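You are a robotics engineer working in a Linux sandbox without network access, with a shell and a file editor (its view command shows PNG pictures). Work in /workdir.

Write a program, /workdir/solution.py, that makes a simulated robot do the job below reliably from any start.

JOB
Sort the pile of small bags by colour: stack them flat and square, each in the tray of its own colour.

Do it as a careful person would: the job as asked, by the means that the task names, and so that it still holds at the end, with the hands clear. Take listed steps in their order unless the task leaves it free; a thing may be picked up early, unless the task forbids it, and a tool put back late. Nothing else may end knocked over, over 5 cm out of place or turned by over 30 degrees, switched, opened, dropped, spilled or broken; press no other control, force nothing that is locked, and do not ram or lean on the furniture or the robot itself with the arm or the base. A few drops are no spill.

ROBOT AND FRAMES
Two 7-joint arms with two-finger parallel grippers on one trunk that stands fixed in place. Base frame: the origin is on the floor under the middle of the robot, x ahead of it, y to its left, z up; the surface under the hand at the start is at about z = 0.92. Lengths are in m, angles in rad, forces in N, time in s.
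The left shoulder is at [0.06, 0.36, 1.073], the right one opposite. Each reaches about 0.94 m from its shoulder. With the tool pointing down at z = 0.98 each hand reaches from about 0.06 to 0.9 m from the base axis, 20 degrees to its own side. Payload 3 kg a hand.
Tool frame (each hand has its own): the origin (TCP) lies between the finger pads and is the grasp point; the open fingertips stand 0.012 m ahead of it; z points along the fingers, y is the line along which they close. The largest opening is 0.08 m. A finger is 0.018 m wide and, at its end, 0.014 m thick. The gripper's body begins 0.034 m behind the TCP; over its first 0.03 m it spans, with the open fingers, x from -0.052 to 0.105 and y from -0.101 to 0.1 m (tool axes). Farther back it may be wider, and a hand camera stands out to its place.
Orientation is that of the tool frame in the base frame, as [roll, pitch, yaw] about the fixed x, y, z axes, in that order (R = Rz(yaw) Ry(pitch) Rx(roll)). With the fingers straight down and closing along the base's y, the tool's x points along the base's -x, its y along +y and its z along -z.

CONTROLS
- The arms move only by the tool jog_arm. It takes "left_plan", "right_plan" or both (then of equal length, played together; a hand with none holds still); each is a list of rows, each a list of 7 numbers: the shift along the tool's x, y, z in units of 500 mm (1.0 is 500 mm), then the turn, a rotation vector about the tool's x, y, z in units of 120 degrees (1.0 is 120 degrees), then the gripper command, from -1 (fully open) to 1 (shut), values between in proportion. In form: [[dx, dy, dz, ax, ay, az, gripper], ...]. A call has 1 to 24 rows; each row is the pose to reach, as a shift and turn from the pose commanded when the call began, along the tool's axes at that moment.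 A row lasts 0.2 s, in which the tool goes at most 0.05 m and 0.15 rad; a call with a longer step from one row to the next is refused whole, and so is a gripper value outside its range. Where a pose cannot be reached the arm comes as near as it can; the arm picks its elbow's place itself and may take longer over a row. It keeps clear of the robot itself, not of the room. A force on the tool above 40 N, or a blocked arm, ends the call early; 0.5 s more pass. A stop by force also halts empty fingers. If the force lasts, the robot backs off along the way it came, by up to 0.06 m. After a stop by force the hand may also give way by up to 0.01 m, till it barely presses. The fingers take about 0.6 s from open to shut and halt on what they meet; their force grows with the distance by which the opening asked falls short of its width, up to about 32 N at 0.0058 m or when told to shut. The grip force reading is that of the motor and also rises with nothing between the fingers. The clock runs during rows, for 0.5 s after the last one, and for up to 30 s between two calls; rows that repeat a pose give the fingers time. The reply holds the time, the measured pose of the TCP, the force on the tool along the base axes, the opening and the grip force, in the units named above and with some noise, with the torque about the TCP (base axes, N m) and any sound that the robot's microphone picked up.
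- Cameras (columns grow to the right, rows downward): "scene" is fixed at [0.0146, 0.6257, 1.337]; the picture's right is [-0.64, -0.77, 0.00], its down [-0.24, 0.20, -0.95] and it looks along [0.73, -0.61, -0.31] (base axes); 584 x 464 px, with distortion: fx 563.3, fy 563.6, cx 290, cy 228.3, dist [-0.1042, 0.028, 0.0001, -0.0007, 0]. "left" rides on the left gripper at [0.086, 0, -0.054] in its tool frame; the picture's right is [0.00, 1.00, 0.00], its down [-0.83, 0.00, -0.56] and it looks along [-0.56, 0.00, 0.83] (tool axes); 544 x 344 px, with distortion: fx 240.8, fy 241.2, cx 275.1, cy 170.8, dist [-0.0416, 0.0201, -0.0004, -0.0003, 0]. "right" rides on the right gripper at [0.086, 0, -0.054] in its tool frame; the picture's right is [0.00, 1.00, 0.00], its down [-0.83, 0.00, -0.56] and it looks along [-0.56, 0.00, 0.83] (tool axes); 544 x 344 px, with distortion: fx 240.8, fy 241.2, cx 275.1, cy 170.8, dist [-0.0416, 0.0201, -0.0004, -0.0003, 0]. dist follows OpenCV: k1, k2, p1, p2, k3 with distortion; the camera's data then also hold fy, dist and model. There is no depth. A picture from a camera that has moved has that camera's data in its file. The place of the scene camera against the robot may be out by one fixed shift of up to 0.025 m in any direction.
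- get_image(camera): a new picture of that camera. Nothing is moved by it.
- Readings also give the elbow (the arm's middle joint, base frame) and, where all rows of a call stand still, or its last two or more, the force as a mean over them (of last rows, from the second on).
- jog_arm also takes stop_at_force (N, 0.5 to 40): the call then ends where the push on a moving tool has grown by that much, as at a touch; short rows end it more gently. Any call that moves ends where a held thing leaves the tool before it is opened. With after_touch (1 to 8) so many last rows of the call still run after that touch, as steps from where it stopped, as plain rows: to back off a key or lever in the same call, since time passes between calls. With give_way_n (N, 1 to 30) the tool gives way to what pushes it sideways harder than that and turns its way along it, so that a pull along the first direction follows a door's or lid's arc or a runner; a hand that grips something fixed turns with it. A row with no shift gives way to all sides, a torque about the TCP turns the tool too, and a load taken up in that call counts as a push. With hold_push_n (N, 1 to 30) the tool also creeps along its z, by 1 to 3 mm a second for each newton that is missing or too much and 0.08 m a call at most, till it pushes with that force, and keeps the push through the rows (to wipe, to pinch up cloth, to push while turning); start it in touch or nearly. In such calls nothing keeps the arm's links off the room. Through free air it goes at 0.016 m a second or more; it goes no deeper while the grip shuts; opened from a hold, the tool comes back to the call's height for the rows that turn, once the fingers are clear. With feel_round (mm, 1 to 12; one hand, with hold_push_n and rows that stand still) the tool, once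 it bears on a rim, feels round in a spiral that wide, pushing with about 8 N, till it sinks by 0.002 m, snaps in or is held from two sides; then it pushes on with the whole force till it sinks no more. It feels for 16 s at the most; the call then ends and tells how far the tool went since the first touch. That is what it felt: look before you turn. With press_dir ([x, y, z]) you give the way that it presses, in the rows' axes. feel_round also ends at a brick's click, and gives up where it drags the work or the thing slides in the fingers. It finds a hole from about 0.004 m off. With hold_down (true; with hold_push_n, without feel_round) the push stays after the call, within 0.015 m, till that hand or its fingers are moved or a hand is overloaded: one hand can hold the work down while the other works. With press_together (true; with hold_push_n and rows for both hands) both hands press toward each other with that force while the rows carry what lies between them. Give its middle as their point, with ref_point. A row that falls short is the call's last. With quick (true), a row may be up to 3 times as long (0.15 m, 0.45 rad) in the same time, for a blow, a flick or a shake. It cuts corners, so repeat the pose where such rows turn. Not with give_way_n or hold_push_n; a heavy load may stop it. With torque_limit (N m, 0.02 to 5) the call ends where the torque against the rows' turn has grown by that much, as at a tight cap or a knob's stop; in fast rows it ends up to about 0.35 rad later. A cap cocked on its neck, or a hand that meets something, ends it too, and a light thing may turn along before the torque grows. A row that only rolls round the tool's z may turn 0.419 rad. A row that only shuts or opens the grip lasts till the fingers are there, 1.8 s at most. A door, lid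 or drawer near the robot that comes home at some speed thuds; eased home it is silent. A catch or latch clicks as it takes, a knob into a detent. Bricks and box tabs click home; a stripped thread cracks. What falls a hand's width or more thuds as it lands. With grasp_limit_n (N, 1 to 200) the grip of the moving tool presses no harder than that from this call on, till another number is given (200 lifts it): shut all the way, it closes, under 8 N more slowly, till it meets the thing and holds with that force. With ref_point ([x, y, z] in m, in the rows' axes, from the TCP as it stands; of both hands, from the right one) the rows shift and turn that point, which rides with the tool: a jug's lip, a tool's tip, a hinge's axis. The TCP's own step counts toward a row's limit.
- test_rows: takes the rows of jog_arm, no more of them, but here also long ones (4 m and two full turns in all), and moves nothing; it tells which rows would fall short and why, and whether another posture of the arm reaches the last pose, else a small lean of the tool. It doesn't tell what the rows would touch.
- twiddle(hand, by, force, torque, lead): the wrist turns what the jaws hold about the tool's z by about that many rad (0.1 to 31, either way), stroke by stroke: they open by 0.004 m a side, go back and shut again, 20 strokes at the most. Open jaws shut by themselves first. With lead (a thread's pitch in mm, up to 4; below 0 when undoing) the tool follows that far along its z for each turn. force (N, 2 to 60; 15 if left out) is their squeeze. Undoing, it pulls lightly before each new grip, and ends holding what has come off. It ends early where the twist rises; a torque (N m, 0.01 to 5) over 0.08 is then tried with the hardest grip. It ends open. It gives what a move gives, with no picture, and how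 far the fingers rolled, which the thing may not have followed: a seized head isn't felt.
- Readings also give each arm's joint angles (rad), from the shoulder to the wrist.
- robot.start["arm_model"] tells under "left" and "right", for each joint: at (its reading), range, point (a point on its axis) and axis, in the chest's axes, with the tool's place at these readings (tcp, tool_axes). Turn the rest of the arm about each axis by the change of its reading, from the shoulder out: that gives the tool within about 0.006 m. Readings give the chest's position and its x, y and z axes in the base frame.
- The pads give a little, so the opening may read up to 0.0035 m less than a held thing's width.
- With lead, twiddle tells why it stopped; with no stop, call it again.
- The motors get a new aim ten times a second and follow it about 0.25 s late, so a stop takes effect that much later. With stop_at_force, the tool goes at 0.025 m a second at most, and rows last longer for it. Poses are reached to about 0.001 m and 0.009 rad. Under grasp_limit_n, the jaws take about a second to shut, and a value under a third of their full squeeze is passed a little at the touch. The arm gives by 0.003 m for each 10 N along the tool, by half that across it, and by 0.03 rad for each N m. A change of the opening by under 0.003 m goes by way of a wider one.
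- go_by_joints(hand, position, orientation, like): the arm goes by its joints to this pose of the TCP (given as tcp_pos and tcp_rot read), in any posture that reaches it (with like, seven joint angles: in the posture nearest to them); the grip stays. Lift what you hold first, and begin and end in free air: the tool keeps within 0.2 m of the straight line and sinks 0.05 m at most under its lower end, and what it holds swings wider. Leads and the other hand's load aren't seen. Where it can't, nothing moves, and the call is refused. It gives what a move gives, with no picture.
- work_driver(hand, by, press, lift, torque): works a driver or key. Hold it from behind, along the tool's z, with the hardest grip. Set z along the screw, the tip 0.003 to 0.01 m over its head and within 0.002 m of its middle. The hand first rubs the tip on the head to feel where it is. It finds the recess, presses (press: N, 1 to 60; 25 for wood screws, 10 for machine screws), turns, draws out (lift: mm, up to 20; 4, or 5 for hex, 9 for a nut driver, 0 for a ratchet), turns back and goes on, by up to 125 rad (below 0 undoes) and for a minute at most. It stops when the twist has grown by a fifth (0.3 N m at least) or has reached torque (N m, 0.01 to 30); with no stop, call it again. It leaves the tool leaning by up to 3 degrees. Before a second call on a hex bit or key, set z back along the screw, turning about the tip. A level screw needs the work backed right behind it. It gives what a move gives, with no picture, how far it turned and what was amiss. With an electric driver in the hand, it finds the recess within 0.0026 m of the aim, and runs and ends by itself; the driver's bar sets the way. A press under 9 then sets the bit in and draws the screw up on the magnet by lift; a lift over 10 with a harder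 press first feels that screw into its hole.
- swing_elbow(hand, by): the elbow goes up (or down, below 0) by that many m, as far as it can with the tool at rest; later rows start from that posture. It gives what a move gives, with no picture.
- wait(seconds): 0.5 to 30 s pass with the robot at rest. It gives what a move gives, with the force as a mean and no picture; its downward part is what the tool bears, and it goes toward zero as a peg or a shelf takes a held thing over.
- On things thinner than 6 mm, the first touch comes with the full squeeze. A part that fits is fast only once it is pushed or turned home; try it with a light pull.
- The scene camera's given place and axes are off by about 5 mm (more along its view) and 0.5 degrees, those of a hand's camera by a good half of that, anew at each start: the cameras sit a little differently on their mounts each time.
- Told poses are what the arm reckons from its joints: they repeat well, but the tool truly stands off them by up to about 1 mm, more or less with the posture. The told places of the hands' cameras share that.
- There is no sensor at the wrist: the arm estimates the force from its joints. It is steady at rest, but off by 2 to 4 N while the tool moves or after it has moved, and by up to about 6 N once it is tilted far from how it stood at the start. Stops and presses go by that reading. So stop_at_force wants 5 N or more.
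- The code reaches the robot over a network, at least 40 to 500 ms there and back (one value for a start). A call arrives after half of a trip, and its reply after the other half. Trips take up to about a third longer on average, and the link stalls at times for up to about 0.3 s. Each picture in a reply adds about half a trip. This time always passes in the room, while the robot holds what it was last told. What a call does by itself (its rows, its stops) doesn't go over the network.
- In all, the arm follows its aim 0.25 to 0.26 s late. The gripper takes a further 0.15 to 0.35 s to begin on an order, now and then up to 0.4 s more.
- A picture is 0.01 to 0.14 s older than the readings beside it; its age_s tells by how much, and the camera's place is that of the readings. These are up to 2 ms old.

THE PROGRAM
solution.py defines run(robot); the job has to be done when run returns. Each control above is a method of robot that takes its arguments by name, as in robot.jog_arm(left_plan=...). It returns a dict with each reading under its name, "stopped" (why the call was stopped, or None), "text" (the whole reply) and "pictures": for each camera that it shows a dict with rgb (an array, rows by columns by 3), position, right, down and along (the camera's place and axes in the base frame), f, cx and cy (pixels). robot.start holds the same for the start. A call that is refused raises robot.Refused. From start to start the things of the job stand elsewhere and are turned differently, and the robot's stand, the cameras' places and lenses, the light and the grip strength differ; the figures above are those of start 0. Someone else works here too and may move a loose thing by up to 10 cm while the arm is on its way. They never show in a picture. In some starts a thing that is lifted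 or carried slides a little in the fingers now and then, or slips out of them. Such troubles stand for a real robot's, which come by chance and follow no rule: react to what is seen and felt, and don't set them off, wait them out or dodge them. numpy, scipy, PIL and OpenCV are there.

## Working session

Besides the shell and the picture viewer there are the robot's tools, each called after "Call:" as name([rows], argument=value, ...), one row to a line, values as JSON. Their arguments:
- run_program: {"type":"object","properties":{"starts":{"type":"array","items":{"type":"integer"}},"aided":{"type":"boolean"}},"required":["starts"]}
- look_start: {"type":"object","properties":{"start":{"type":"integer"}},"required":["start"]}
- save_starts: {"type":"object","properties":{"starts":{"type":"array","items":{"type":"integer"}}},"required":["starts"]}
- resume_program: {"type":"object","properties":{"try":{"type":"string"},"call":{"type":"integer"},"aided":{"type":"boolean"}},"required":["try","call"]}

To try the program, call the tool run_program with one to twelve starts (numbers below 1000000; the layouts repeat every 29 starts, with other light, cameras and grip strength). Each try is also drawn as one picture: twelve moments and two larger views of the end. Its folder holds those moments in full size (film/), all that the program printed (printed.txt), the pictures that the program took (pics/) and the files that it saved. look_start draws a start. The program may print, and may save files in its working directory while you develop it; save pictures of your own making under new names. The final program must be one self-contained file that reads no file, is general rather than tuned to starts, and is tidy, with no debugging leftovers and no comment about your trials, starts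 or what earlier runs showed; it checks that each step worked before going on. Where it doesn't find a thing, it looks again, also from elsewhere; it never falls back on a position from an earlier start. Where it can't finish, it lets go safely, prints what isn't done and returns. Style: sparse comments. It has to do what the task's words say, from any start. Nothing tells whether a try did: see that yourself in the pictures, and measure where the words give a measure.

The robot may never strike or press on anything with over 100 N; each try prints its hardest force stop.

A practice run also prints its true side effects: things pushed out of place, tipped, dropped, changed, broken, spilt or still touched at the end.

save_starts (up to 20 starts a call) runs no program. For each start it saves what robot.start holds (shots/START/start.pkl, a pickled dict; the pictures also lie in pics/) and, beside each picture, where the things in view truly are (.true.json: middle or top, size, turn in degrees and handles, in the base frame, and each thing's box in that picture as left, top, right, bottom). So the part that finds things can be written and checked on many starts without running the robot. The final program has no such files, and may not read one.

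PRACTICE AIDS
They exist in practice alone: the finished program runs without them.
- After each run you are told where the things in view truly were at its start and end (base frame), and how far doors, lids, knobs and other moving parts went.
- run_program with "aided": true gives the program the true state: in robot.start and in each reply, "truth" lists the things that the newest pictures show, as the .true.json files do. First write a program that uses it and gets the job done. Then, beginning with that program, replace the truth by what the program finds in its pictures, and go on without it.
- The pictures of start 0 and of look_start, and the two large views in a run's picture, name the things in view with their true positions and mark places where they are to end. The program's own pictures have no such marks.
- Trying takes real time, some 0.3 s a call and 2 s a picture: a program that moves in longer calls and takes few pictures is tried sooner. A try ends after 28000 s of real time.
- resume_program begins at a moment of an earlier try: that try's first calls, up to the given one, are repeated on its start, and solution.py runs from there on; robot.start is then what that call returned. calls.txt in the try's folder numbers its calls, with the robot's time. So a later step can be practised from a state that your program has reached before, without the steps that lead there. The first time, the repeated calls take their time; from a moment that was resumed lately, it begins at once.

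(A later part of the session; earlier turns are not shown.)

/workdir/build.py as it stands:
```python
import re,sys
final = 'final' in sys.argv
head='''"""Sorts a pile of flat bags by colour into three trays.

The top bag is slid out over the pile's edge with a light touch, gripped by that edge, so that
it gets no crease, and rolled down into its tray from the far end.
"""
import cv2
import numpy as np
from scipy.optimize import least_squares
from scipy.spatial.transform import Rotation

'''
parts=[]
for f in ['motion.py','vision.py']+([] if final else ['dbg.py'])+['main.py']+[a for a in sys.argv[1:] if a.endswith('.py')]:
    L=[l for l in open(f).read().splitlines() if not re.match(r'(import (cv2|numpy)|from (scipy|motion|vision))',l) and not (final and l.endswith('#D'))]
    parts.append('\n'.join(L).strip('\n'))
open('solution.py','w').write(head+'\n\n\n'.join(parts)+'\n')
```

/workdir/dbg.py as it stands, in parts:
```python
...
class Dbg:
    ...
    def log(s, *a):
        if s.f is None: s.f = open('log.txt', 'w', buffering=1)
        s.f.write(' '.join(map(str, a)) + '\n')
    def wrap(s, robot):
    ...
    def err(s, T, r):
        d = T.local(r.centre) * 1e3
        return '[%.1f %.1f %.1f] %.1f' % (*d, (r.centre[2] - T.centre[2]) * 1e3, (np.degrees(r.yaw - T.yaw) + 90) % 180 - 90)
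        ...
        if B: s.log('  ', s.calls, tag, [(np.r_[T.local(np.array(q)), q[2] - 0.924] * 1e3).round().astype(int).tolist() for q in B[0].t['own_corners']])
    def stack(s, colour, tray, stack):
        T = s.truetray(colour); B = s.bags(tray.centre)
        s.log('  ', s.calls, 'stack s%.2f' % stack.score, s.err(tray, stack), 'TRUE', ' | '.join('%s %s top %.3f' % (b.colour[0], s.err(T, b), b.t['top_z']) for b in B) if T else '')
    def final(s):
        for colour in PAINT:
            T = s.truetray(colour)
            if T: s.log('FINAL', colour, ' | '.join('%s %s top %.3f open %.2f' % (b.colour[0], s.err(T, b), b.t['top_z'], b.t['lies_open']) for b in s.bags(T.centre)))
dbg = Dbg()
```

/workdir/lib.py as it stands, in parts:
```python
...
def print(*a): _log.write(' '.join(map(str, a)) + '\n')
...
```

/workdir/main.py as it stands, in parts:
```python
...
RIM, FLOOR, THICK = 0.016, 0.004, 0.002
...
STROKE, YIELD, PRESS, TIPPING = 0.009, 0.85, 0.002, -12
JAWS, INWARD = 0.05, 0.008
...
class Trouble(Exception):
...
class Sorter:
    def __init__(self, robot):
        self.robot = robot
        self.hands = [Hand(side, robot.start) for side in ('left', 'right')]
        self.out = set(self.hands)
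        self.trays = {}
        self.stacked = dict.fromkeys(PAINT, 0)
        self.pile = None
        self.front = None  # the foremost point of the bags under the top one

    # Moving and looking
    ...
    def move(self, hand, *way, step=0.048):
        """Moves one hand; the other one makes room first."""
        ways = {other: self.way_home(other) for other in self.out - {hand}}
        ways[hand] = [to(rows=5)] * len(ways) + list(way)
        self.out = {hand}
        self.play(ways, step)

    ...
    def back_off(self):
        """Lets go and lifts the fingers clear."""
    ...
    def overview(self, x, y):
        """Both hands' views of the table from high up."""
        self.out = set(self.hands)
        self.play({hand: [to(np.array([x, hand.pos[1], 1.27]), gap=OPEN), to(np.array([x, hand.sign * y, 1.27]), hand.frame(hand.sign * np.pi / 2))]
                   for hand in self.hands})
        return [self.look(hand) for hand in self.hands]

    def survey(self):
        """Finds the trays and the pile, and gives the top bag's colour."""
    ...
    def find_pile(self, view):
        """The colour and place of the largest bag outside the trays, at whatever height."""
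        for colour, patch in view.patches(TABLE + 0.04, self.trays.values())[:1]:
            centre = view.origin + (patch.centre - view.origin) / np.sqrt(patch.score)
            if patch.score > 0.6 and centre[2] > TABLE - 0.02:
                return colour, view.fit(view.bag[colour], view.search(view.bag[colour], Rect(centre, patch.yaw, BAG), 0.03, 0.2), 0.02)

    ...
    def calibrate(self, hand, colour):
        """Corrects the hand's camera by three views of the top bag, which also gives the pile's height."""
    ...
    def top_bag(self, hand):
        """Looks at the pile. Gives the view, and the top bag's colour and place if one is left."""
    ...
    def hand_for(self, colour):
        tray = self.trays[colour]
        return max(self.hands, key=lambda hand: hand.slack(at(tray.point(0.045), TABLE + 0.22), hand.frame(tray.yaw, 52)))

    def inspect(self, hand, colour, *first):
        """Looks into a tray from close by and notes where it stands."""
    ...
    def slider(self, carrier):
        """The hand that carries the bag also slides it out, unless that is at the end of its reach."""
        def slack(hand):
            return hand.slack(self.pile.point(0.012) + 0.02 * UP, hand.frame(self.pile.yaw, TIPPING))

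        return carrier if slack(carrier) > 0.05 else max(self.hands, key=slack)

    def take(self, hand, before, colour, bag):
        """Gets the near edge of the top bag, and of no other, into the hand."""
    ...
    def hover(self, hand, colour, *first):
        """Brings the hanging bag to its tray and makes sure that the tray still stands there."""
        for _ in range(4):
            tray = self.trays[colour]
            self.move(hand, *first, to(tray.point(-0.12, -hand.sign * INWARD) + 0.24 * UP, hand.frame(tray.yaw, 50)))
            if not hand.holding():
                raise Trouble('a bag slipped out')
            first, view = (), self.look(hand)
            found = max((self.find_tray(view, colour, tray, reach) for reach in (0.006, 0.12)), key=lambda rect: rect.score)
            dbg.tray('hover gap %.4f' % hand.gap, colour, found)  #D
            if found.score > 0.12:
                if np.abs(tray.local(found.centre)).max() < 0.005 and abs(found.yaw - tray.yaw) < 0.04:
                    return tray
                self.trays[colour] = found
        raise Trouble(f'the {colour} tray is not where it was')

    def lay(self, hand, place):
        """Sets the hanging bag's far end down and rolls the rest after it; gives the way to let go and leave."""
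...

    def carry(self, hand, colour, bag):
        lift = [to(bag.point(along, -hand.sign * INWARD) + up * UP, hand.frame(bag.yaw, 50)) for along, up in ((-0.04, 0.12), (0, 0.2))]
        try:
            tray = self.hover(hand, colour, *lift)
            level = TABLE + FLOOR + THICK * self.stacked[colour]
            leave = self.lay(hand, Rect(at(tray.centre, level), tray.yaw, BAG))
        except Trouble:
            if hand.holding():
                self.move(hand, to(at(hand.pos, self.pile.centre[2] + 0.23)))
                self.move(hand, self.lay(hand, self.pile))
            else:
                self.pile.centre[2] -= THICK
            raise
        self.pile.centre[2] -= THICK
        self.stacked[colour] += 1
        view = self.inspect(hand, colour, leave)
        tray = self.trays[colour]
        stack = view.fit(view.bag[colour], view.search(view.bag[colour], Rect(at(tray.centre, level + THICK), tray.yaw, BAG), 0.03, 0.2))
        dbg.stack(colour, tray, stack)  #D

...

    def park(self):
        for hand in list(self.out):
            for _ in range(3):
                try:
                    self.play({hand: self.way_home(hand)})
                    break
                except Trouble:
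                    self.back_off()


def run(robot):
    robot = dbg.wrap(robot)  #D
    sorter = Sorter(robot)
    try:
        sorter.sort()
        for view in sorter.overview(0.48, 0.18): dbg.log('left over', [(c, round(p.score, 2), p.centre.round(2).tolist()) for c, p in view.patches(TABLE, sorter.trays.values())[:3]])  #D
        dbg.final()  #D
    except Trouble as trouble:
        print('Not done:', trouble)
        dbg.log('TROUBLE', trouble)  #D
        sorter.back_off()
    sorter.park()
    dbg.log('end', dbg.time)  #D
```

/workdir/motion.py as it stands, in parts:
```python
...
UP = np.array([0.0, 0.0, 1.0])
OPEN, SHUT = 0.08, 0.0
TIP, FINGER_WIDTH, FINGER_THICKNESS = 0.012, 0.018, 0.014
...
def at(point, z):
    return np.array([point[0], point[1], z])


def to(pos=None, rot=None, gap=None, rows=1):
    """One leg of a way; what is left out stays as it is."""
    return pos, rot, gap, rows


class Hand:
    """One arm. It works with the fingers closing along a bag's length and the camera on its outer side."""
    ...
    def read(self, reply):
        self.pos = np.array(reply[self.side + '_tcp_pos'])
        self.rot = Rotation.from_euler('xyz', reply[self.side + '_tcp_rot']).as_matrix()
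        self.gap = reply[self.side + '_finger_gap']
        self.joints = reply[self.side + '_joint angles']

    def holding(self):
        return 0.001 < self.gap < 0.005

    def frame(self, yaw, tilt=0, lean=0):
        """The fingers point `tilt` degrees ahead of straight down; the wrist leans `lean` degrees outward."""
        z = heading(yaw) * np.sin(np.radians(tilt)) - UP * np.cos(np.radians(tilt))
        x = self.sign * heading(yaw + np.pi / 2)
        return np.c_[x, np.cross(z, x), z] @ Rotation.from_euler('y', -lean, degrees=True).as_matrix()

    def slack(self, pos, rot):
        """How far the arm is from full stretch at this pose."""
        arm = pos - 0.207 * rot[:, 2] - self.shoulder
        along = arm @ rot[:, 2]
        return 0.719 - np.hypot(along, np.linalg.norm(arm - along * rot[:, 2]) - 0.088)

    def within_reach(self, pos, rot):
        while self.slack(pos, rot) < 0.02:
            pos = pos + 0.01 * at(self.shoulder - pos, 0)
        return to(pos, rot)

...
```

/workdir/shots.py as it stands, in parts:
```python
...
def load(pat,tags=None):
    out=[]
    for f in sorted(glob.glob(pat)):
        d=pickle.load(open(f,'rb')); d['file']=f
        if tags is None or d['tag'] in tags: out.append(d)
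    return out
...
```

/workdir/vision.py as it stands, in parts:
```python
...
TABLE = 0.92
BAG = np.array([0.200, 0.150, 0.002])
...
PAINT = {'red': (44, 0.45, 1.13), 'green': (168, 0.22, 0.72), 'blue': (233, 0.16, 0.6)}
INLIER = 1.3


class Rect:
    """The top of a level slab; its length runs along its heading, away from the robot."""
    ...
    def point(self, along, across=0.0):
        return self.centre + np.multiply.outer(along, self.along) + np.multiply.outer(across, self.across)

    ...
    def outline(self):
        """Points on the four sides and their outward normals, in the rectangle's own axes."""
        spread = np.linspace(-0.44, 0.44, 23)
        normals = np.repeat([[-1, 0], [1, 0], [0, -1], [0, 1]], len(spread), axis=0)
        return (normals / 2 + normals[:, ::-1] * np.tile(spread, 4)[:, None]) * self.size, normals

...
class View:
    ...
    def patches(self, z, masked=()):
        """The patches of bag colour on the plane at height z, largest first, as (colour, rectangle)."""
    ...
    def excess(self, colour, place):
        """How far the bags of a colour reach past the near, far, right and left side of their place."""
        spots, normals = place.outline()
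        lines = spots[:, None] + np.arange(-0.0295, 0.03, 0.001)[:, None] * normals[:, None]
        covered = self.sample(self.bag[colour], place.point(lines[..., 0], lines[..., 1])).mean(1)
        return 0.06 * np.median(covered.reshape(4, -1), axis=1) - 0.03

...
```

```bash
cd /workdir && python3 - <<'E'
s=open('main.py').read()
s=s.replace('''        self.stacked = dict.fromkeys(PAINT, 0)
''','''        self.stacked = dict.fromkeys(PAINT, 0)
        self.askew = set()  # the colours whose stack could not be made square
        self.undone = set()
''')
old=s[s.index('    def carry(self'):s.index('    def park(self')]
new='''    def place(self, colour):
        """Where the top of a tray's stack should be."""
        tray = self.trays[colour]
        return Rect(at(tray.centre, TABLE + FLOOR + THICK * self.stacked[colour]), tray.yaw, BAG)

    def stroke(self, hand, place, off):
        """Draws a bag that lies `off` its place onto it with a fingertip."""
        rot = hand.frame(place.yaw, 15)
        reach = TIP * rot[:, 2] - hand.sign * FINGER_THICKNESS * rot[:, 1]
        start, end = (point - reach - PRESS * UP for point in (place.point(*off), place.centre))
        self.move(hand, to(start + 0.02 * UP, rot, SHUT), to(start + 0.004 * UP, rows=2), to(start), to(),
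                  to(end, rows=4), to(), to(end + 0.03 * UP))

    def straighten(self, hand, colour, *first):
        """Checks that the bag just laid lies in the middle of its tray, and strokes it there if not."""
        for strokes_left in (2, 1, 0):
            view = self.inspect(hand, colour, *first)
            first, place = (), self.place(colour)
            excess = view.excess(colour, place)
            dbg.stack(colour, place, excess)  #D
            if np.abs(excess).max() < 0.009:
                return
            if not strokes_left or excess.max() < 0.009 or colour in self.askew:
                break
            self.stroke(hand, place, np.maximum(excess, 0) @ SIDES)
        self.askew.add(colour)

    def carry(self, hand, colour, bag):
        lift = [to(bag.point(along, -hand.sign * INWARD) + up * UP, hand.frame(bag.yaw, 50)) for along, up in ((-0.04, 0.12), (0, 0.2))]
        try:
            self.hover(hand, colour, *lift)
            leave = self.lay(hand, dbg.shifted(self.place(colour)))
        except Trouble:
            if hand.holding():
                self.move(hand, to(at(hand.pos, self.pile.centre[2] + 0.23)))
                self.move(hand, self.lay(hand, self.pile))
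            else:
                self.pile.centre[2] -= THICK
            raise
        self.pile.centre[2] -= THICK
        self.stacked[colour] += 1
        self.straighten(hand, colour, leave)

    # The whole job

    def prepare(self):
        colour = self.survey()
        heights = []
        for hand in self.hands:
            self.calibrate(hand, colour)
            heights.append(self.pile.centre[2])
            for own in PAINT:
                if self.hand_for(own) is hand:
                    self.inspect(hand, own)
        self.pile.centre[2] = np.mean(heights)

    def sort(self):
        hand = max(self.hands, key=lambda hand: hand in self.out)
        while True:
            view, colour, bag = self.top_bag(hand)
            if colour is None:
                return self.review()
            carrier = self.hand_for(colour)
            if self.slider(carrier) is not hand:
                hand = self.slider(carrier)
                continue
            dbg.log('==', colour, carrier.side, 'slider', hand.side, 't', dbg.time)  #D
            hand = carrier
            self.carry(hand, colour, self.take(hand, view, colour, bag))

    def review(self):
        """Looks over the whole table for bags that are still outside the trays."""
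        height = self.pile.centre[2]
        for view in self.overview(0.48, 0.18):
            _, bag = self.find_pile(view) or (None, None)
            if bag and bag.score > 0.4 and abs(bag.centre[2] - height) < 0.01:
                self.pile = Rect(at(bag.centre, height), bag.yaw, BAG)
                raise Trouble('bags are left on the pile')
            dbg.log('left over', [(c, round(p.score, 2), p.centre.round(2).tolist()) for c, p in view.patches(TABLE, self.trays.values())[:3]])  #D
            self.undone |= {f'a {colour} bag lies outside the trays'
                            for colour, patch in view.patches(TABLE, self.trays.values()) if patch.score > 0.2}

    def persist(self, step, tries):
        """Runs a step till it gets through without trouble, and tells whether it did."""
        for left in reversed(range(tries)):
            try:
                step()
                return True
            except Trouble as trouble:
                dbg.log('TROUBLE', trouble)  #D
                self.back_off()
                if not left:
                    self.undone.add(f'the pile is not sorted: {trouble}')
        return False

'''
s=s.replace(old,new)
old=s[s.index('def run(robot):'):]
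new='''def run(robot):
    robot = dbg.wrap(robot)  #D
    sorter = Sorter(robot)
    if sorter.persist(sorter.prepare, 3):
        sorter.persist(sorter.sort, 6)
    dbg.final()  #D
    sorter.park()
    for fault in sorted(sorter.undone | {f'the {colour} stack is not square' for colour in sorter.askew}):
        print('Not done:', fault)
    dbg.log('end', dbg.time)  #D
'''
s=s.replace(old,new)
s=s.replace('''abs(found.yaw - tray.yaw) < 0.04:
                    return tray
''','''abs(found.yaw - tray.yaw) < 0.04:
                    return
''')
open('main.py','w').write(s)

s=open('vision.py').read()
s=s.replace("INLIER = 1.3\n","INLIER = 1.3\nSIDES = np.array([[-1, 0], [1, 0], [0, -1], [0, 1]])\n")
s=s.replace("np.repeat([[-1, 0], [1, 0], [0, -1], [0, 1]], len(spread), axis=0)","np.repeat(SIDES, len(spread), axis=0)")
s=s.replace('''"""How far the bags of a colour reach past the near, far, right and left side of their place."""''','''"""How far the bags of a colour reach past each of the four sides of their place."""''')
open('vision.py','w').write(s)

s=open('dbg.py').read()
s=s.replace('''    def stack(s, colour, tray, stack):''','''    OFFS = []
    def shifted(s, place):
        if not s.OFFS: return place
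        a, b, y = s.OFFS.pop(0); s.log('   SHIFT', a, b, y)
        return Rect(place.point(a / 1e3, b / 1e3), place.yaw + np.radians(y), BAG)
    def stack(s, colour, tray, excess):''')
s=s.replace("""'stack s%.2f' % stack.score, s.err(tray, stack), 'TRUE'""","""'stack', np.round(excess * 1e3).astype(int).tolist(), 'TRUE'""")
open('dbg.py','w').write(s)
E
cat > e14.py <<'E'
dbg.OFFS = [(18,0,0),(-18,0,0),(0,16,0),(0,-16,0),(14,12,0),(-20,0,0),(20,0,0),(0,-14,0),(0,0,0),(-14,12,0),(0,18,0)]
E
python3 build.py e14.py && grep -n "def lip" -A4 main.py && python3 -c "import solution"
```

```text
251:        def lip(ahead, up, tilt, rows=1):
252-            rot = hand.frame(bag.yaw, tilt)
253-            pad = edge + ahead * bag.along + up * UP
254-            return to(pad + (0.015 - TIP) * rot[:, 2] + JAWS / 2 * hand.sign * rot[:, 1], rot, JAWS, rows)
255-
```

Call:
run_program(starts=[147], aided=true)

```text
start 147: the program ran to its end; ended at 500 s after 206 calls; force stops 0; side effects: none; picture: runs/022_start147/film.png
truly, at the start (base frame, m): small blue bag middle [0.565, 0.121, 0.951], its own corners [[0.5, 0.236, 0.95], [0.433, 0.102, 0.95], [0.613, 0.013, 0.95], [0.679, 0.147, 0.95]], 100% lying open; small blue bag middle [0.569, 0.13, 0.957], its own corners [[0.506, 0.247, 0.957], [0.437, 0.113, 0.956], [0.615, 0.022, 0.956], [0.683, 0.155, 0.956]], 100% lying open; small blue bag middle [0.562, 0.119, 0.959], its own corners [[0.507, 0.24, 0.959], [0.429, 0.111, 0.958], [0.601, 0.008, 0.958], [0.678, 0.136, 0.958]], 100% lying open; small blue bag middle [0.565, 0.119, 0.967], its own corners [[0.508, 0.239, 0.967], [0.433, 0.109, 0.966], [0.606, 0.009, 0.966], [0.681, 0.138, 0.966]], 100% lying open; small red bag middle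 [0.568, 0.133, 0.953], its own corners [[0.497, 0.245, 0.952], [0.438, 0.108, 0.952], [0.622, 0.029, 0.952], [0.681, 0.167, 0.952]], 100% lying open; small red bag middle [0.57, 0.128, 0.961], its own corners [[0.508, 0.245, 0.961], [0.439, 0.112, 0.96], [0.616, 0.02, 0.96], [0.685, 0.153, 0.96]], 100% lying open; small red bag middle [0.571, 0.131, 0.965], its own corners [[0.508, 0.248, 0.964], [0.439, 0.115, 0.965], [0.616, 0.022, 0.964], [0.686, 0.155, 0.964]], 100% lying open; small red bag middle [0.562, 0.119, 0.971], its own corners [[0.508, 0.241, 0.971], [0.43, 0.113, 0.971], [0.6, 0.008, 0.97], [0.679, 0.136, 0.97]], 100% lying open; small green bag middle [0.563, 0.123, 0.955], its own corners [[0.491, 0.234, 0.954], [0.433, 0.096, 0.954], [0.617, 0.018, 0.954], [0.675, 0.156, 0.954]], 100% lying open; small green bag middle [0.564, 0.119, 0.963], its own corners [[0.492, 0.23, 0.963], [0.434, 0.091, 0.962], [0.619, 0.014, 0.962], [0.677, 0.153, 0.962]], 100% lying open; small green bag middle [0.571, 0.127, 0.969], its own corners [[0.517, 0.248, 0.969], [0.439, 0.119, 0.969], [0.61, 0.016, 0.968], [0.688, 0.144, 0.968]], 100% lying open; blue tray middle [0.827, -0.024, 0.928], turned -90.0 degrees; red tray middle [0.827, -0.211, 0.928], turned -90.0 degrees; green tray middle [0.827, 0.163, 0.928], turned -90.0 degrees; flat brown box middle [0.558, 0.129, 0.935], turned -117.0 degrees; red memory card middle [0.564, 0.355, 0.944], turned -90.0 degrees
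truly, at the end (base frame, m): small blue bag middle [0.841, 0.001, 0.936], its own corners [[0.732, 0.077, 0.942], [0.731, -0.073, 0.931], [0.93, -0.075, 0.939], [0.932, 0.075, 0.943]], 100% lying open; small blue bag middle [0.838, -0.032, 0.932], its own corners [[0.73, 0.044, 0.936], [0.728, -0.105, 0.929], [0.927, -0.109, 0.936], [0.93, 0.04, 0.939]], 100% lying open; small blue bag middle [0.859, -0.018, 0.932], its own corners [[0.752, 0.059, 0.938], [0.747, -0.089, 0.927], [0.946, -0.096, 0.938], [0.952, 0.054, 0.94]], 100% lying open; small blue bag middle [0.838, -0.008, 0.928], its own corners [[0.731, 0.069, 0.939], [0.726, -0.079, 0.925], [0.926, -0.086, 0.925], [0.931, 0.063, 0.937]], 100% lying open; small red bag middle [0.825, -0.202, 0.933], its own corners [[0.715, -0.128, 0.939], [0.716, -0.278, 0.94], [0.916, -0.276, 0.937], [0.914, -0.126, 0.931]], 100% lying open; small red bag middle [0.82, -0.212, 0.932], its own corners [[0.707, -0.142, 0.938], [0.714, -0.292, 0.939], [0.913, -0.282, 0.936], [0.906, -0.133, 0.929]], 100% lying open; small red bag middle [0.839, -0.228, 0.93], its own corners [[0.728, -0.155, 0.927], [0.73, -0.304, 0.938], [0.93, -0.302, 0.938], [0.928, -0.153, 0.927]], 100% lying open; small red bag middle [0.848, -0.21, 0.925], its own corners [[0.737, -0.136, 0.925], [0.739, -0.286, 0.925], [0.939, -0.283, 0.925], [0.937, -0.133, 0.925]], 100% lying open; small green bag middle [0.836, 0.162, 0.929], its own corners [[0.726, 0.237, 0.929], [0.726, 0.087, 0.929], [0.926, 0.087, 0.929], [0.926, 0.237, 0.929]], 100% lying open; small green bag middle [0.842, 0.163, 0.927], its own corners [[0.732, 0.239, 0.927], [0.732, 0.089, 0.927], [0.932, 0.088, 0.927], [0.932, 0.238, 0.927]], 100% lying open; small green bag middle [0.832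, 0.162, 0.925], its own corners [[0.724, 0.239, 0.925], [0.722, 0.089, 0.925], [0.922, 0.086, 0.925], [0.924, 0.236, 0.925]], 100% lying open; blue tray middle [0.827, -0.024, 0.928], turned -90.0 degrees; red tray middle [0.827, -0.211, 0.928], turned -90.0 degrees; green tray middle [0.827, 0.163, 0.928], turned -90.0 degrees; flask cup middle [0.7, -0.38, 1.152], turned -70.0 degrees; grey lid middle [0.56, 0.445, 0.931], turned -90.0 degrees
Not done: the red stack is not square
```

```bash
cd /workdir && grep -E "SHIFT|stack|TROUBLE|!!|FINAL" runs/022_start147/log.txt | cut -c1-260
```

```text
   SHIFT 18 0 0
   37 stack [-12, 9, -1, 0] TRUE r [11.0 1.5 -10.2] 0.9 top 0.925
   SHIFT -18 0 0
   51 stack [16, -18, 0, -1] TRUE g [-18.2 -0.5 -8.2] -0.3 top 0.938
   54 stack [3, -6, -1, -1] TRUE g [-4.0 -0.5 -10.2] -0.9 top 0.925
   SHIFT 0 16 0
   71 stack [-2, 0, -16, 27] TRUE b [1.5 15.8 -7.2] -1.9 top 0.939
!! SHORT 72 None ['right hand out of reach, approached as far as the arm can: row 4 (row 4: the arm is stretched; short by 0.012 m and 0.017 rad)', "right joints allow a turn about the tool's z of: [3.142, -2.618]"]
!! OFF 72 right [-7.8 24.8 -1.9] [0.407, 1.229, 0.216, 0.447, -0.344, 1.246, -1.038]
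TROUBLE an arm was stopped on its way
   SHIFT 0 -16 0
   86 stack [-2, 8, 15, 1] TRUE r [2.0 -17.0 -5.2] 0.9 top 0.938 | r [11.0 1.5 -10.2] 0.9 top 0.925
   SHIFT 14 12 0
   100 stack [3, 10, -2, 10] TRUE g [11.5 9.5 -8.2] -0.3 top 0.927 | g [-4.0 -0.5 -10.2] -0.9 top 0.925
   103 stack [3, 5, -2, 0] TRUE g [5.0 0.5 -8.2] -0.3 top 0.927 | g [-4.0 -0.5 -10.2] -0.9 top 0.925
   SHIFT -20 0 0
   118 stack [13, 9, 14, 2] TRUE r [-16.7 -1.5 -3.2] 2.9 top 0.939 | r [2.0 -17.5 -5.2] 0.6 top 0.938 | r [11.0 1.5 -10.2] 0.9 top 0.925
   SHIFT 20 0 0
   132 stack [-1, 30, -6, 25] TRUE b [22.3 6.2 -3.2] -1.9 top 0.940 | b [1.5 15.8 -7.2] -1.9 top 0.939
!! SHORT 133 None ['right hand out of reach, approached as far as the arm can: row 3 (row 3: the arm is stretched; short by 0.012 m and 0.017 rad)', "right joints allow a turn about the tool's z of: [3.142, -2.618]"]
!! OFF 133 right [-9.5 17.9 32.6] [0.443, 1.15, 0.079, 0.492, -0.255, 1.265, -1.047]
TROUBLE an arm was stopped on its way
   SHIFT 0 -14 0
   149 stack [-1, 30, 10, 23] TRUE b [2.0 -8.5 -3.2] -1.2 top 0.940 | b [22.3 6.0 -3.2] -1.7 top 0.941 | b [1.5 15.8 -7.2] -1.9 top 0.939
!! SHORT 150 None ['right hand out of reach, approached as far as the arm can: row 3 (row 3: the arm is stretched; short by 0.007 m and 0.0 rad)', "right joints allow a turn about the tool's z of: [3.142, -2.618]"]
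!! OFF 150 right [-5.7 10.2 27.8] [0.414, 1.201, 0.168, 0.41, -0.328, 1.304, -1.051]
TROUBLE an arm was stopped on its way
   SHIFT 0 0 0
   166 stack [3, 3, 0, 0] TRUE g [-1.0 -1.0 -6.2] 0.0 top 0.929 | g [5.0 0.5 -8.2] -0.3 top 0.927 | g [-4.0 -0.5 -10.2] -0.9 top 0.925
   SHIFT -14 12 0
   181 stack [13, 7, 14, 10] TRUE r [-11.7 9.0 -2.2] 0.6 top 0.940 | r [-17.0 -1.3 -3.2] 2.7 top 0.939 | r [2.0 -17.5 -5.2] 0.6 top 0.938 | r [11.0 1.5 -10.2] 0.9 top 0.925
   SHIFT 0 18 0
   197 stack [-1, 28, 10, 30] TRUE b [4.3 25.0 0.8] -0.6 top 0.943 | b [1.8 -8.5 -3.2] -1.1 top 0.939 | b [22.3 6.0 -3.2] -1.7 top 0.940 | b [1.5 15.8 -7.2] -1.9 top 0.939
!! SHORT 198 None ['right hand out of reach, approached as far as the arm can: row 3 (row 3: the arm is stretched; short by 0.01 m and 0.017 rad)', "right joints allow a turn about the tool's z of: [3.142, -2.618]"]
!! OFF 198 right [-8.5 15.3 29.7] [0.456, 1.148, 0.021, 0.492, -0.194, 1.267, -1.068]
TROUBLE an arm was stopped on its way
FINAL red r [-11.7 9.0 -2.2] 0.6 top 0.940 open 1.00 | r [-17.0 -1.3 -3.2] 2.7 top 0.939 open 1.00 | r [2.0 -17.5 -5.2] 0.6 top 0.938 open 1.00 | r [11.0 1.5 -10.2] 0.9 top 0.925 open 1.00
FINAL green g [-1.0 -1.0 -6.2] 0.0 top 0.929 open 1.00 | g [5.0 0.5 -8.2] -0.3 top 0.927 open 1.00 | g [-4.0 -0.5 -10.2] -0.9 top 0.925 open 1.00
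FINAL blue b [4.3 25.0 0.8] -0.6 top 0.943 open 1.00 | b [1.8 -8.5 -3.2] -1.1 top 0.939 open 1.00 | b [22.3 6.0 -3.2] -1.7 top 0.940 open 1.00 | b [1.5 15.8 -7.2] -1.9 top 0.939 open 1.00
```

```bash
cd /workdir && cat > a4.py <<'E'
import pickle,numpy as np
from motion import *
st=pickle.load(open('shots/2/start.pkl','rb')); h=Hand('right',st)
for tilt in (15,18,20):
  for lean in (0,8):
    rot=h.frame(0,tilt,lean); reach=TIP*rot[:,2]-h.sign*FINGER_THICKNESS*rot[:,1]
    print(tilt,lean,[int(1e3*h.slack(np.array([0.827+a,-0.024+0.014,0.924])-reach,rot)) for a in (0.014,0,-0.02,-0.04)])
E
python3 a4.py
```

```text
15 0 [-13, 0, 16, 34]
15 8 [-2, 10, 28, 46]
18 0 [-4, 8, 26, 44]
18 8 [6, 19, 37, 55]
20 0 [1, 14, 32, 50]
20 8 [12, 25, 43, 61]
```

```bash
cd /workdir && python3 - <<'E'
s=open('main.py').read()
old=s[s.index('    def stroke(self'):s.index('    def carry(self')]
new='''    def stroke(self, hand, place, off):
        """Draws a bag that lies `off` its place onto it with a fingertip."""
        rot = hand.frame(place.yaw, 15)
        tip = TIP * rot[:, 2] - hand.sign * FINGER_THICKNESS * rot[:, 1]
        end = hand.within_reach(place.centre - tip - PRESS * UP, rot)[0]
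        start = end + place.point(*off) - place.centre
        self.move(hand, to(start + 0.025 * UP, rot, SHUT), to(start + 0.004 * UP, rows=2), to(start), to(),
                  to(end, rows=4), to(), to(end + 0.03 * UP))

    def straighten(self, hand, colour, *first):
        """Checks that the bag just laid lies in the middle of its tray, and strokes it there if not."""
        for strokes_left in reversed(range(1 if colour in self.askew else 4)):
            view = self.inspect(hand, colour, *first)
            first, place = (), self.place(colour)
            excess = view.excess(colour, place)
            dbg.stack(colour, place, excess)  #D
            if excess.max() < 0.008 or not strokes_left:
                break
            self.stroke(hand, place, np.clip(excess, 0, 0.014) @ SIDES)
        if excess.max() > 0.008 or excess.min() < -0.02:
            self.askew.add(colour)

'''
s=s.replace(old,new)
open('main.py','w').write(s)
E
python3 build.py e14.py
```

```text
(no output)
```

Call:
run_program(starts=[147,7], aided=true)

```text
start 147: the program ran to its end; ended at 580 s after 229 calls; force stops 0; side effects: none; picture: runs/023_start147/film.png
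truly, at the start (base frame, m): small blue bag middle [0.565, 0.121, 0.951], its own corners [[0.5, 0.236, 0.95], [0.433, 0.102, 0.95], [0.613, 0.013, 0.95], [0.679, 0.147, 0.95]], 100% lying open; small blue bag middle [0.569, 0.13, 0.957], its own corners [[0.506, 0.247, 0.957], [0.437, 0.113, 0.956], [0.615, 0.022, 0.956], [0.683, 0.155, 0.956]], 100% lying open; small blue bag middle [0.562, 0.119, 0.959], its own corners [[0.507, 0.24, 0.959], [0.429, 0.111, 0.958], [0.601, 0.008, 0.958], [0.678, 0.136, 0.958]], 100% lying open; small blue bag middle [0.565, 0.119, 0.967], its own corners [[0.508, 0.239, 0.967], [0.433, 0.109, 0.966], [0.606, 0.009, 0.966], [0.681, 0.138, 0.966]], 100% lying open; small red bag middle [0.568, 0.133, 0.953], its own corners [[0.497, 0.245, 0.952], [0.438, 0.108, 0.952], [0.622, 0.029, 0.952], [0.681, 0.167, 0.952]], 100% lying open; small red bag middle [0.57, 0.128, 0.961], its own corners [[0.508, 0.245, 0.961], [0.439, 0.112, 0.96], [0.616, 0.02, 0.96], [0.685, 0.153, 0.96]], 100% lying open; small red bag middle [0.571, 0.131, 0.965], its own corners [[0.508, 0.248, 0.964], [0.439, 0.115, 0.965], [0.616, 0.022, 0.964], [0.686, 0.155, 0.964]], 100% lying open; small red bag middle [0.562, 0.119, 0.971], its own corners [[0.508, 0.241, 0.971], [0.43, 0.113, 0.971], [0.6, 0.008, 0.97], [0.679, 0.136, 0.97]], 100% lying open; small green bag middle [0.563, 0.123, 0.955], its own corners [[0.491, 0.234, 0.954], [0.433, 0.096, 0.954], [0.617, 0.018, 0.954], [0.675, 0.156, 0.954]], 100% lying open; small green bag middle [0.564, 0.119, 0.963], its own corners [[0.492, 0.23, 0.963], [0.434, 0.091, 0.962], [0.619, 0.014, 0.962], [0.677, 0.153, 0.962]], 100% lying open; small green bag middle [0.571, 0.127, 0.969], its own corners [[0.517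, 0.248, 0.969], [0.439, 0.119, 0.969], [0.61, 0.016, 0.968], [0.688, 0.144, 0.968]], 100% lying open; blue tray middle [0.827, -0.024, 0.928], turned -90.0 degrees; red tray middle [0.827, -0.211, 0.928], turned -90.0 degrees; green tray middle [0.827, 0.163, 0.928], turned -90.0 degrees; flat brown box middle [0.558, 0.129, 0.935], turned -117.0 degrees; red memory card middle [0.564, 0.355, 0.944], turned -90.0 degrees
truly, at the end (base frame, m): small blue bag middle [0.837, -0.018, 0.931], its own corners [[0.727, 0.057, 0.931], [0.727, -0.093, 0.931], [0.927, -0.093, 0.931], [0.927, 0.057, 0.931]], 100% lying open; small blue bag middle [0.836, -0.025, 0.929], its own corners [[0.727, 0.051, 0.929], [0.726, -0.099, 0.929], [0.926, -0.101, 0.929], [0.927, 0.049, 0.929]], 100% lying open; small blue bag middle [0.836, -0.02, 0.927], its own corners [[0.728, 0.056, 0.927], [0.726, -0.094, 0.927], [0.926, -0.096, 0.927], [0.928, 0.053, 0.927]], 100% lying open; small blue bag middle [0.839, -0.021, 0.925], its own corners [[0.732, 0.058, 0.925], [0.727, -0.092, 0.925], [0.927, -0.099, 0.925], [0.932, 0.051, 0.925]], 100% lying open; small red bag middle [0.833, -0.206, 0.931], its own corners [[0.724, -0.131, 0.931], [0.724, -0.281, 0.931], [0.924, -0.282, 0.931], [0.924, -0.132, 0.931]], 100% lying open; small red bag middle [0.837, -0.21, 0.929], its own corners [[0.728, -0.135, 0.929], [0.728, -0.285, 0.929], [0.928, -0.285, 0.929], [0.928, -0.135, 0.929]], 100% lying open; small red bag middle [0.833, -0.214, 0.927], its own corners [[0.721, -0.143, 0.927], [0.726, -0.292, 0.927], [0.926, -0.285, 0.927], [0.92, -0.135, 0.927]], 100% lying open; small red bag middle [0.846, -0.21, 0.925], its own corners [[0.736, -0.135, 0.925], [0.736, -0.285, 0.925], [0.936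, -0.285, 0.925], [0.936, -0.135, 0.925]], 100% lying open; small green bag middle [0.835, 0.162, 0.929], its own corners [[0.726, 0.238, 0.929], [0.725, 0.088, 0.929], [0.925, 0.087, 0.929], [0.926, 0.237, 0.929]], 100% lying open; small green bag middle [0.843, 0.162, 0.927], its own corners [[0.735, 0.237, 0.927], [0.734, 0.087, 0.927], [0.934, 0.086, 0.927], [0.935, 0.236, 0.927]], 100% lying open; small green bag middle [0.83, 0.161, 0.925], its own corners [[0.72, 0.236, 0.925], [0.721, 0.086, 0.925], [0.921, 0.087, 0.925], [0.92, 0.236, 0.925]], 100% lying open; blue tray middle [0.827, -0.024, 0.928], turned -90.0 degrees; red tray middle [0.827, -0.211, 0.928], turned -90.0 degrees; green tray middle [0.827, 0.163, 0.928], turned -90.0 degrees; flask cup middle [0.7, -0.38, 1.152], turned -70.0 degrees; grey lid middle [0.56, 0.445, 0.931], turned -90.0 degrees

start 7: the program ran to its end; ended at 670 s after 291 calls; force stops 0; side effects: none; picture: runs/023_start7/film.png
truly, at the start (base frame, m): small blue bag middle [0.558, 0.245, 0.951], its own corners [[0.449, 0.321, 0.95], [0.448, 0.171, 0.95], [0.648, 0.169, 0.95], [0.649, 0.319, 0.95]], 100% lying open; small blue bag middle [0.557, 0.255, 0.957], its own corners [[0.45, 0.332, 0.957], [0.446, 0.183, 0.956], [0.646, 0.177, 0.956], [0.65, 0.327, 0.956]], 100% lying open; small blue bag middle [0.556, 0.242, 0.959], its own corners [[0.454, 0.327, 0.959], [0.44, 0.177, 0.958], [0.639, 0.159, 0.958], [0.653, 0.308, 0.958]], 100% lying open; small blue bag middle [0.559, 0.243, 0.967], its own corners [[0.455, 0.326, 0.967], [0.444, 0.177, 0.966], [0.643, 0.162, 0.966], [0.655, 0.311, 0.966]], 100% lying open; small red bag middle [0.556, 0.258, 0.953], its own corners [[0.443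, 0.328, 0.952], [0.45, 0.178, 0.952], [0.649, 0.187, 0.952], [0.642, 0.337, 0.952]], 100% lying open; small red bag middle [0.56, 0.254, 0.961], its own corners [[0.452, 0.332, 0.961], [0.448, 0.182, 0.96], [0.648, 0.177, 0.96], [0.652, 0.327, 0.96]], 100% lying open; small red bag middle [0.559, 0.256, 0.965], its own corners [[0.452, 0.335, 0.964], [0.447, 0.185, 0.965], [0.647, 0.178, 0.964], [0.652, 0.328, 0.964]], 100% lying open; small red bag middle [0.556, 0.243, 0.971], its own corners [[0.455, 0.328, 0.971], [0.44, 0.179, 0.971], [0.639, 0.159, 0.97], [0.654, 0.308, 0.97]], 100% lying open; small green bag middle [0.555, 0.246, 0.955], its own corners [[0.442, 0.315, 0.954], [0.449, 0.165, 0.954], [0.649, 0.175, 0.954], [0.642, 0.325, 0.954]], 100% lying open; small green bag middle [0.558, 0.243, 0.963], its own corners [[0.445, 0.311, 0.963], [0.453, 0.162, 0.962], [0.653, 0.173, 0.962], [0.644, 0.323, 0.962]], 100% lying open; small green bag middle [0.561, 0.253, 0.969], its own corners [[0.459, 0.338, 0.969], [0.445, 0.189, 0.969], [0.644, 0.17, 0.968], [0.658, 0.319, 0.968]], 100% lying open; blue tray middle [0.827, 0.126, 0.928], turned -90.0 degrees; red tray middle [0.841, -0.07, 0.928], turned -88.0 degrees; green tray middle [0.827, 0.313, 0.928], turned -90.0 degrees; flask cup middle [0.7, -0.23, 1.152], turned -70.0 degrees; vacuum flask middle [0.7, -0.23, 1.046], turned -70.0 degrees
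truly, at the end (base frame, m): small blue bag middle [0.836, 0.133, 0.931], its own corners [[0.727, 0.209, 0.931], [0.726, 0.059, 0.931], [0.926, 0.057, 0.931], [0.927, 0.207, 0.931]], 100% lying open; small blue bag middle [0.838, 0.116, 0.929], its own corners [[0.728, 0.191, 0.929], [0.729, 0.041, 0.929], [0.929, 0.042, 0.929], [0.928, 0.192, 0.929]], 100% lying open; small blue bag middle [0.838, 0.129, 0.927], its own corners [[0.729, 0.204, 0.927], [0.729, 0.054, 0.927], [0.929, 0.053, 0.927], [0.929, 0.203, 0.927]], 100% lying open; small blue bag middle [0.837, 0.127, 0.925], its own corners [[0.728, 0.204, 0.925], [0.726, 0.054, 0.925], [0.926, 0.051, 0.925], [0.928, 0.201, 0.925]], 100% lying open; small red bag middle [0.851, -0.064, 0.931], its own corners [[0.739, 0.008, 0.931], [0.744, -0.142, 0.931], [0.943, -0.136, 0.931], [0.939, 0.014, 0.931]], 100% lying open; small red bag middle [0.848, -0.065, 0.929], its own corners [[0.735, 0.004, 0.929], [0.743, -0.146, 0.929], [0.943, -0.135, 0.929], [0.935, 0.015, 0.929]], 100% lying open; small red bag middle [0.849, -0.074, 0.927], its own corners [[0.735, -0.006, 0.927], [0.744, -0.156, 0.927], [0.944, -0.144, 0.927], [0.935, 0.006, 0.927]], 100% lying open; small green bag middle [0.837, 0.313, 0.929], its own corners [[0.727, 0.387, 0.929], [0.729, 0.237, 0.929], [0.929, 0.24, 0.929], [0.927, 0.39, 0.929]], 100% lying open; small green bag middle [0.838, 0.312, 0.927], its own corners [[0.729, 0.388, 0.927], [0.728, 0.238, 0.927], [0.928, 0.236, 0.927], [0.929, 0.386, 0.927]], 100% lying open; small green bag middle [0.837, 0.313, 0.925], its own corners [[0.728, 0.389, 0.925], [0.726, 0.24, 0.925], [0.926, 0.236, 0.925], [0.928, 0.386, 0.925]], 100% lying open; blue tray middle [0.827, 0.126, 0.928],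 turned -90.0 degrees; red tray middle [0.841, -0.07, 0.928], turned -88.0 degrees; green tray middle [0.827, 0.313, 0.928], turned -90.0 degrees; red memory card middle [0.564, 0.505, 0.944], turned -90.0 degrees; orange battery middle [0.614, 0.505, 0.952], turned -90.0 degrees; blue parts block middle [0.59, 0.505, 0.93], turned -90.0 degrees
truly, parts that move: stationery drawer slides from 0 (shut) to 250 (open) mm: 0 at the start, 0 to 0 on the way, 0 at the end
Not done: the blue stack is not square
```

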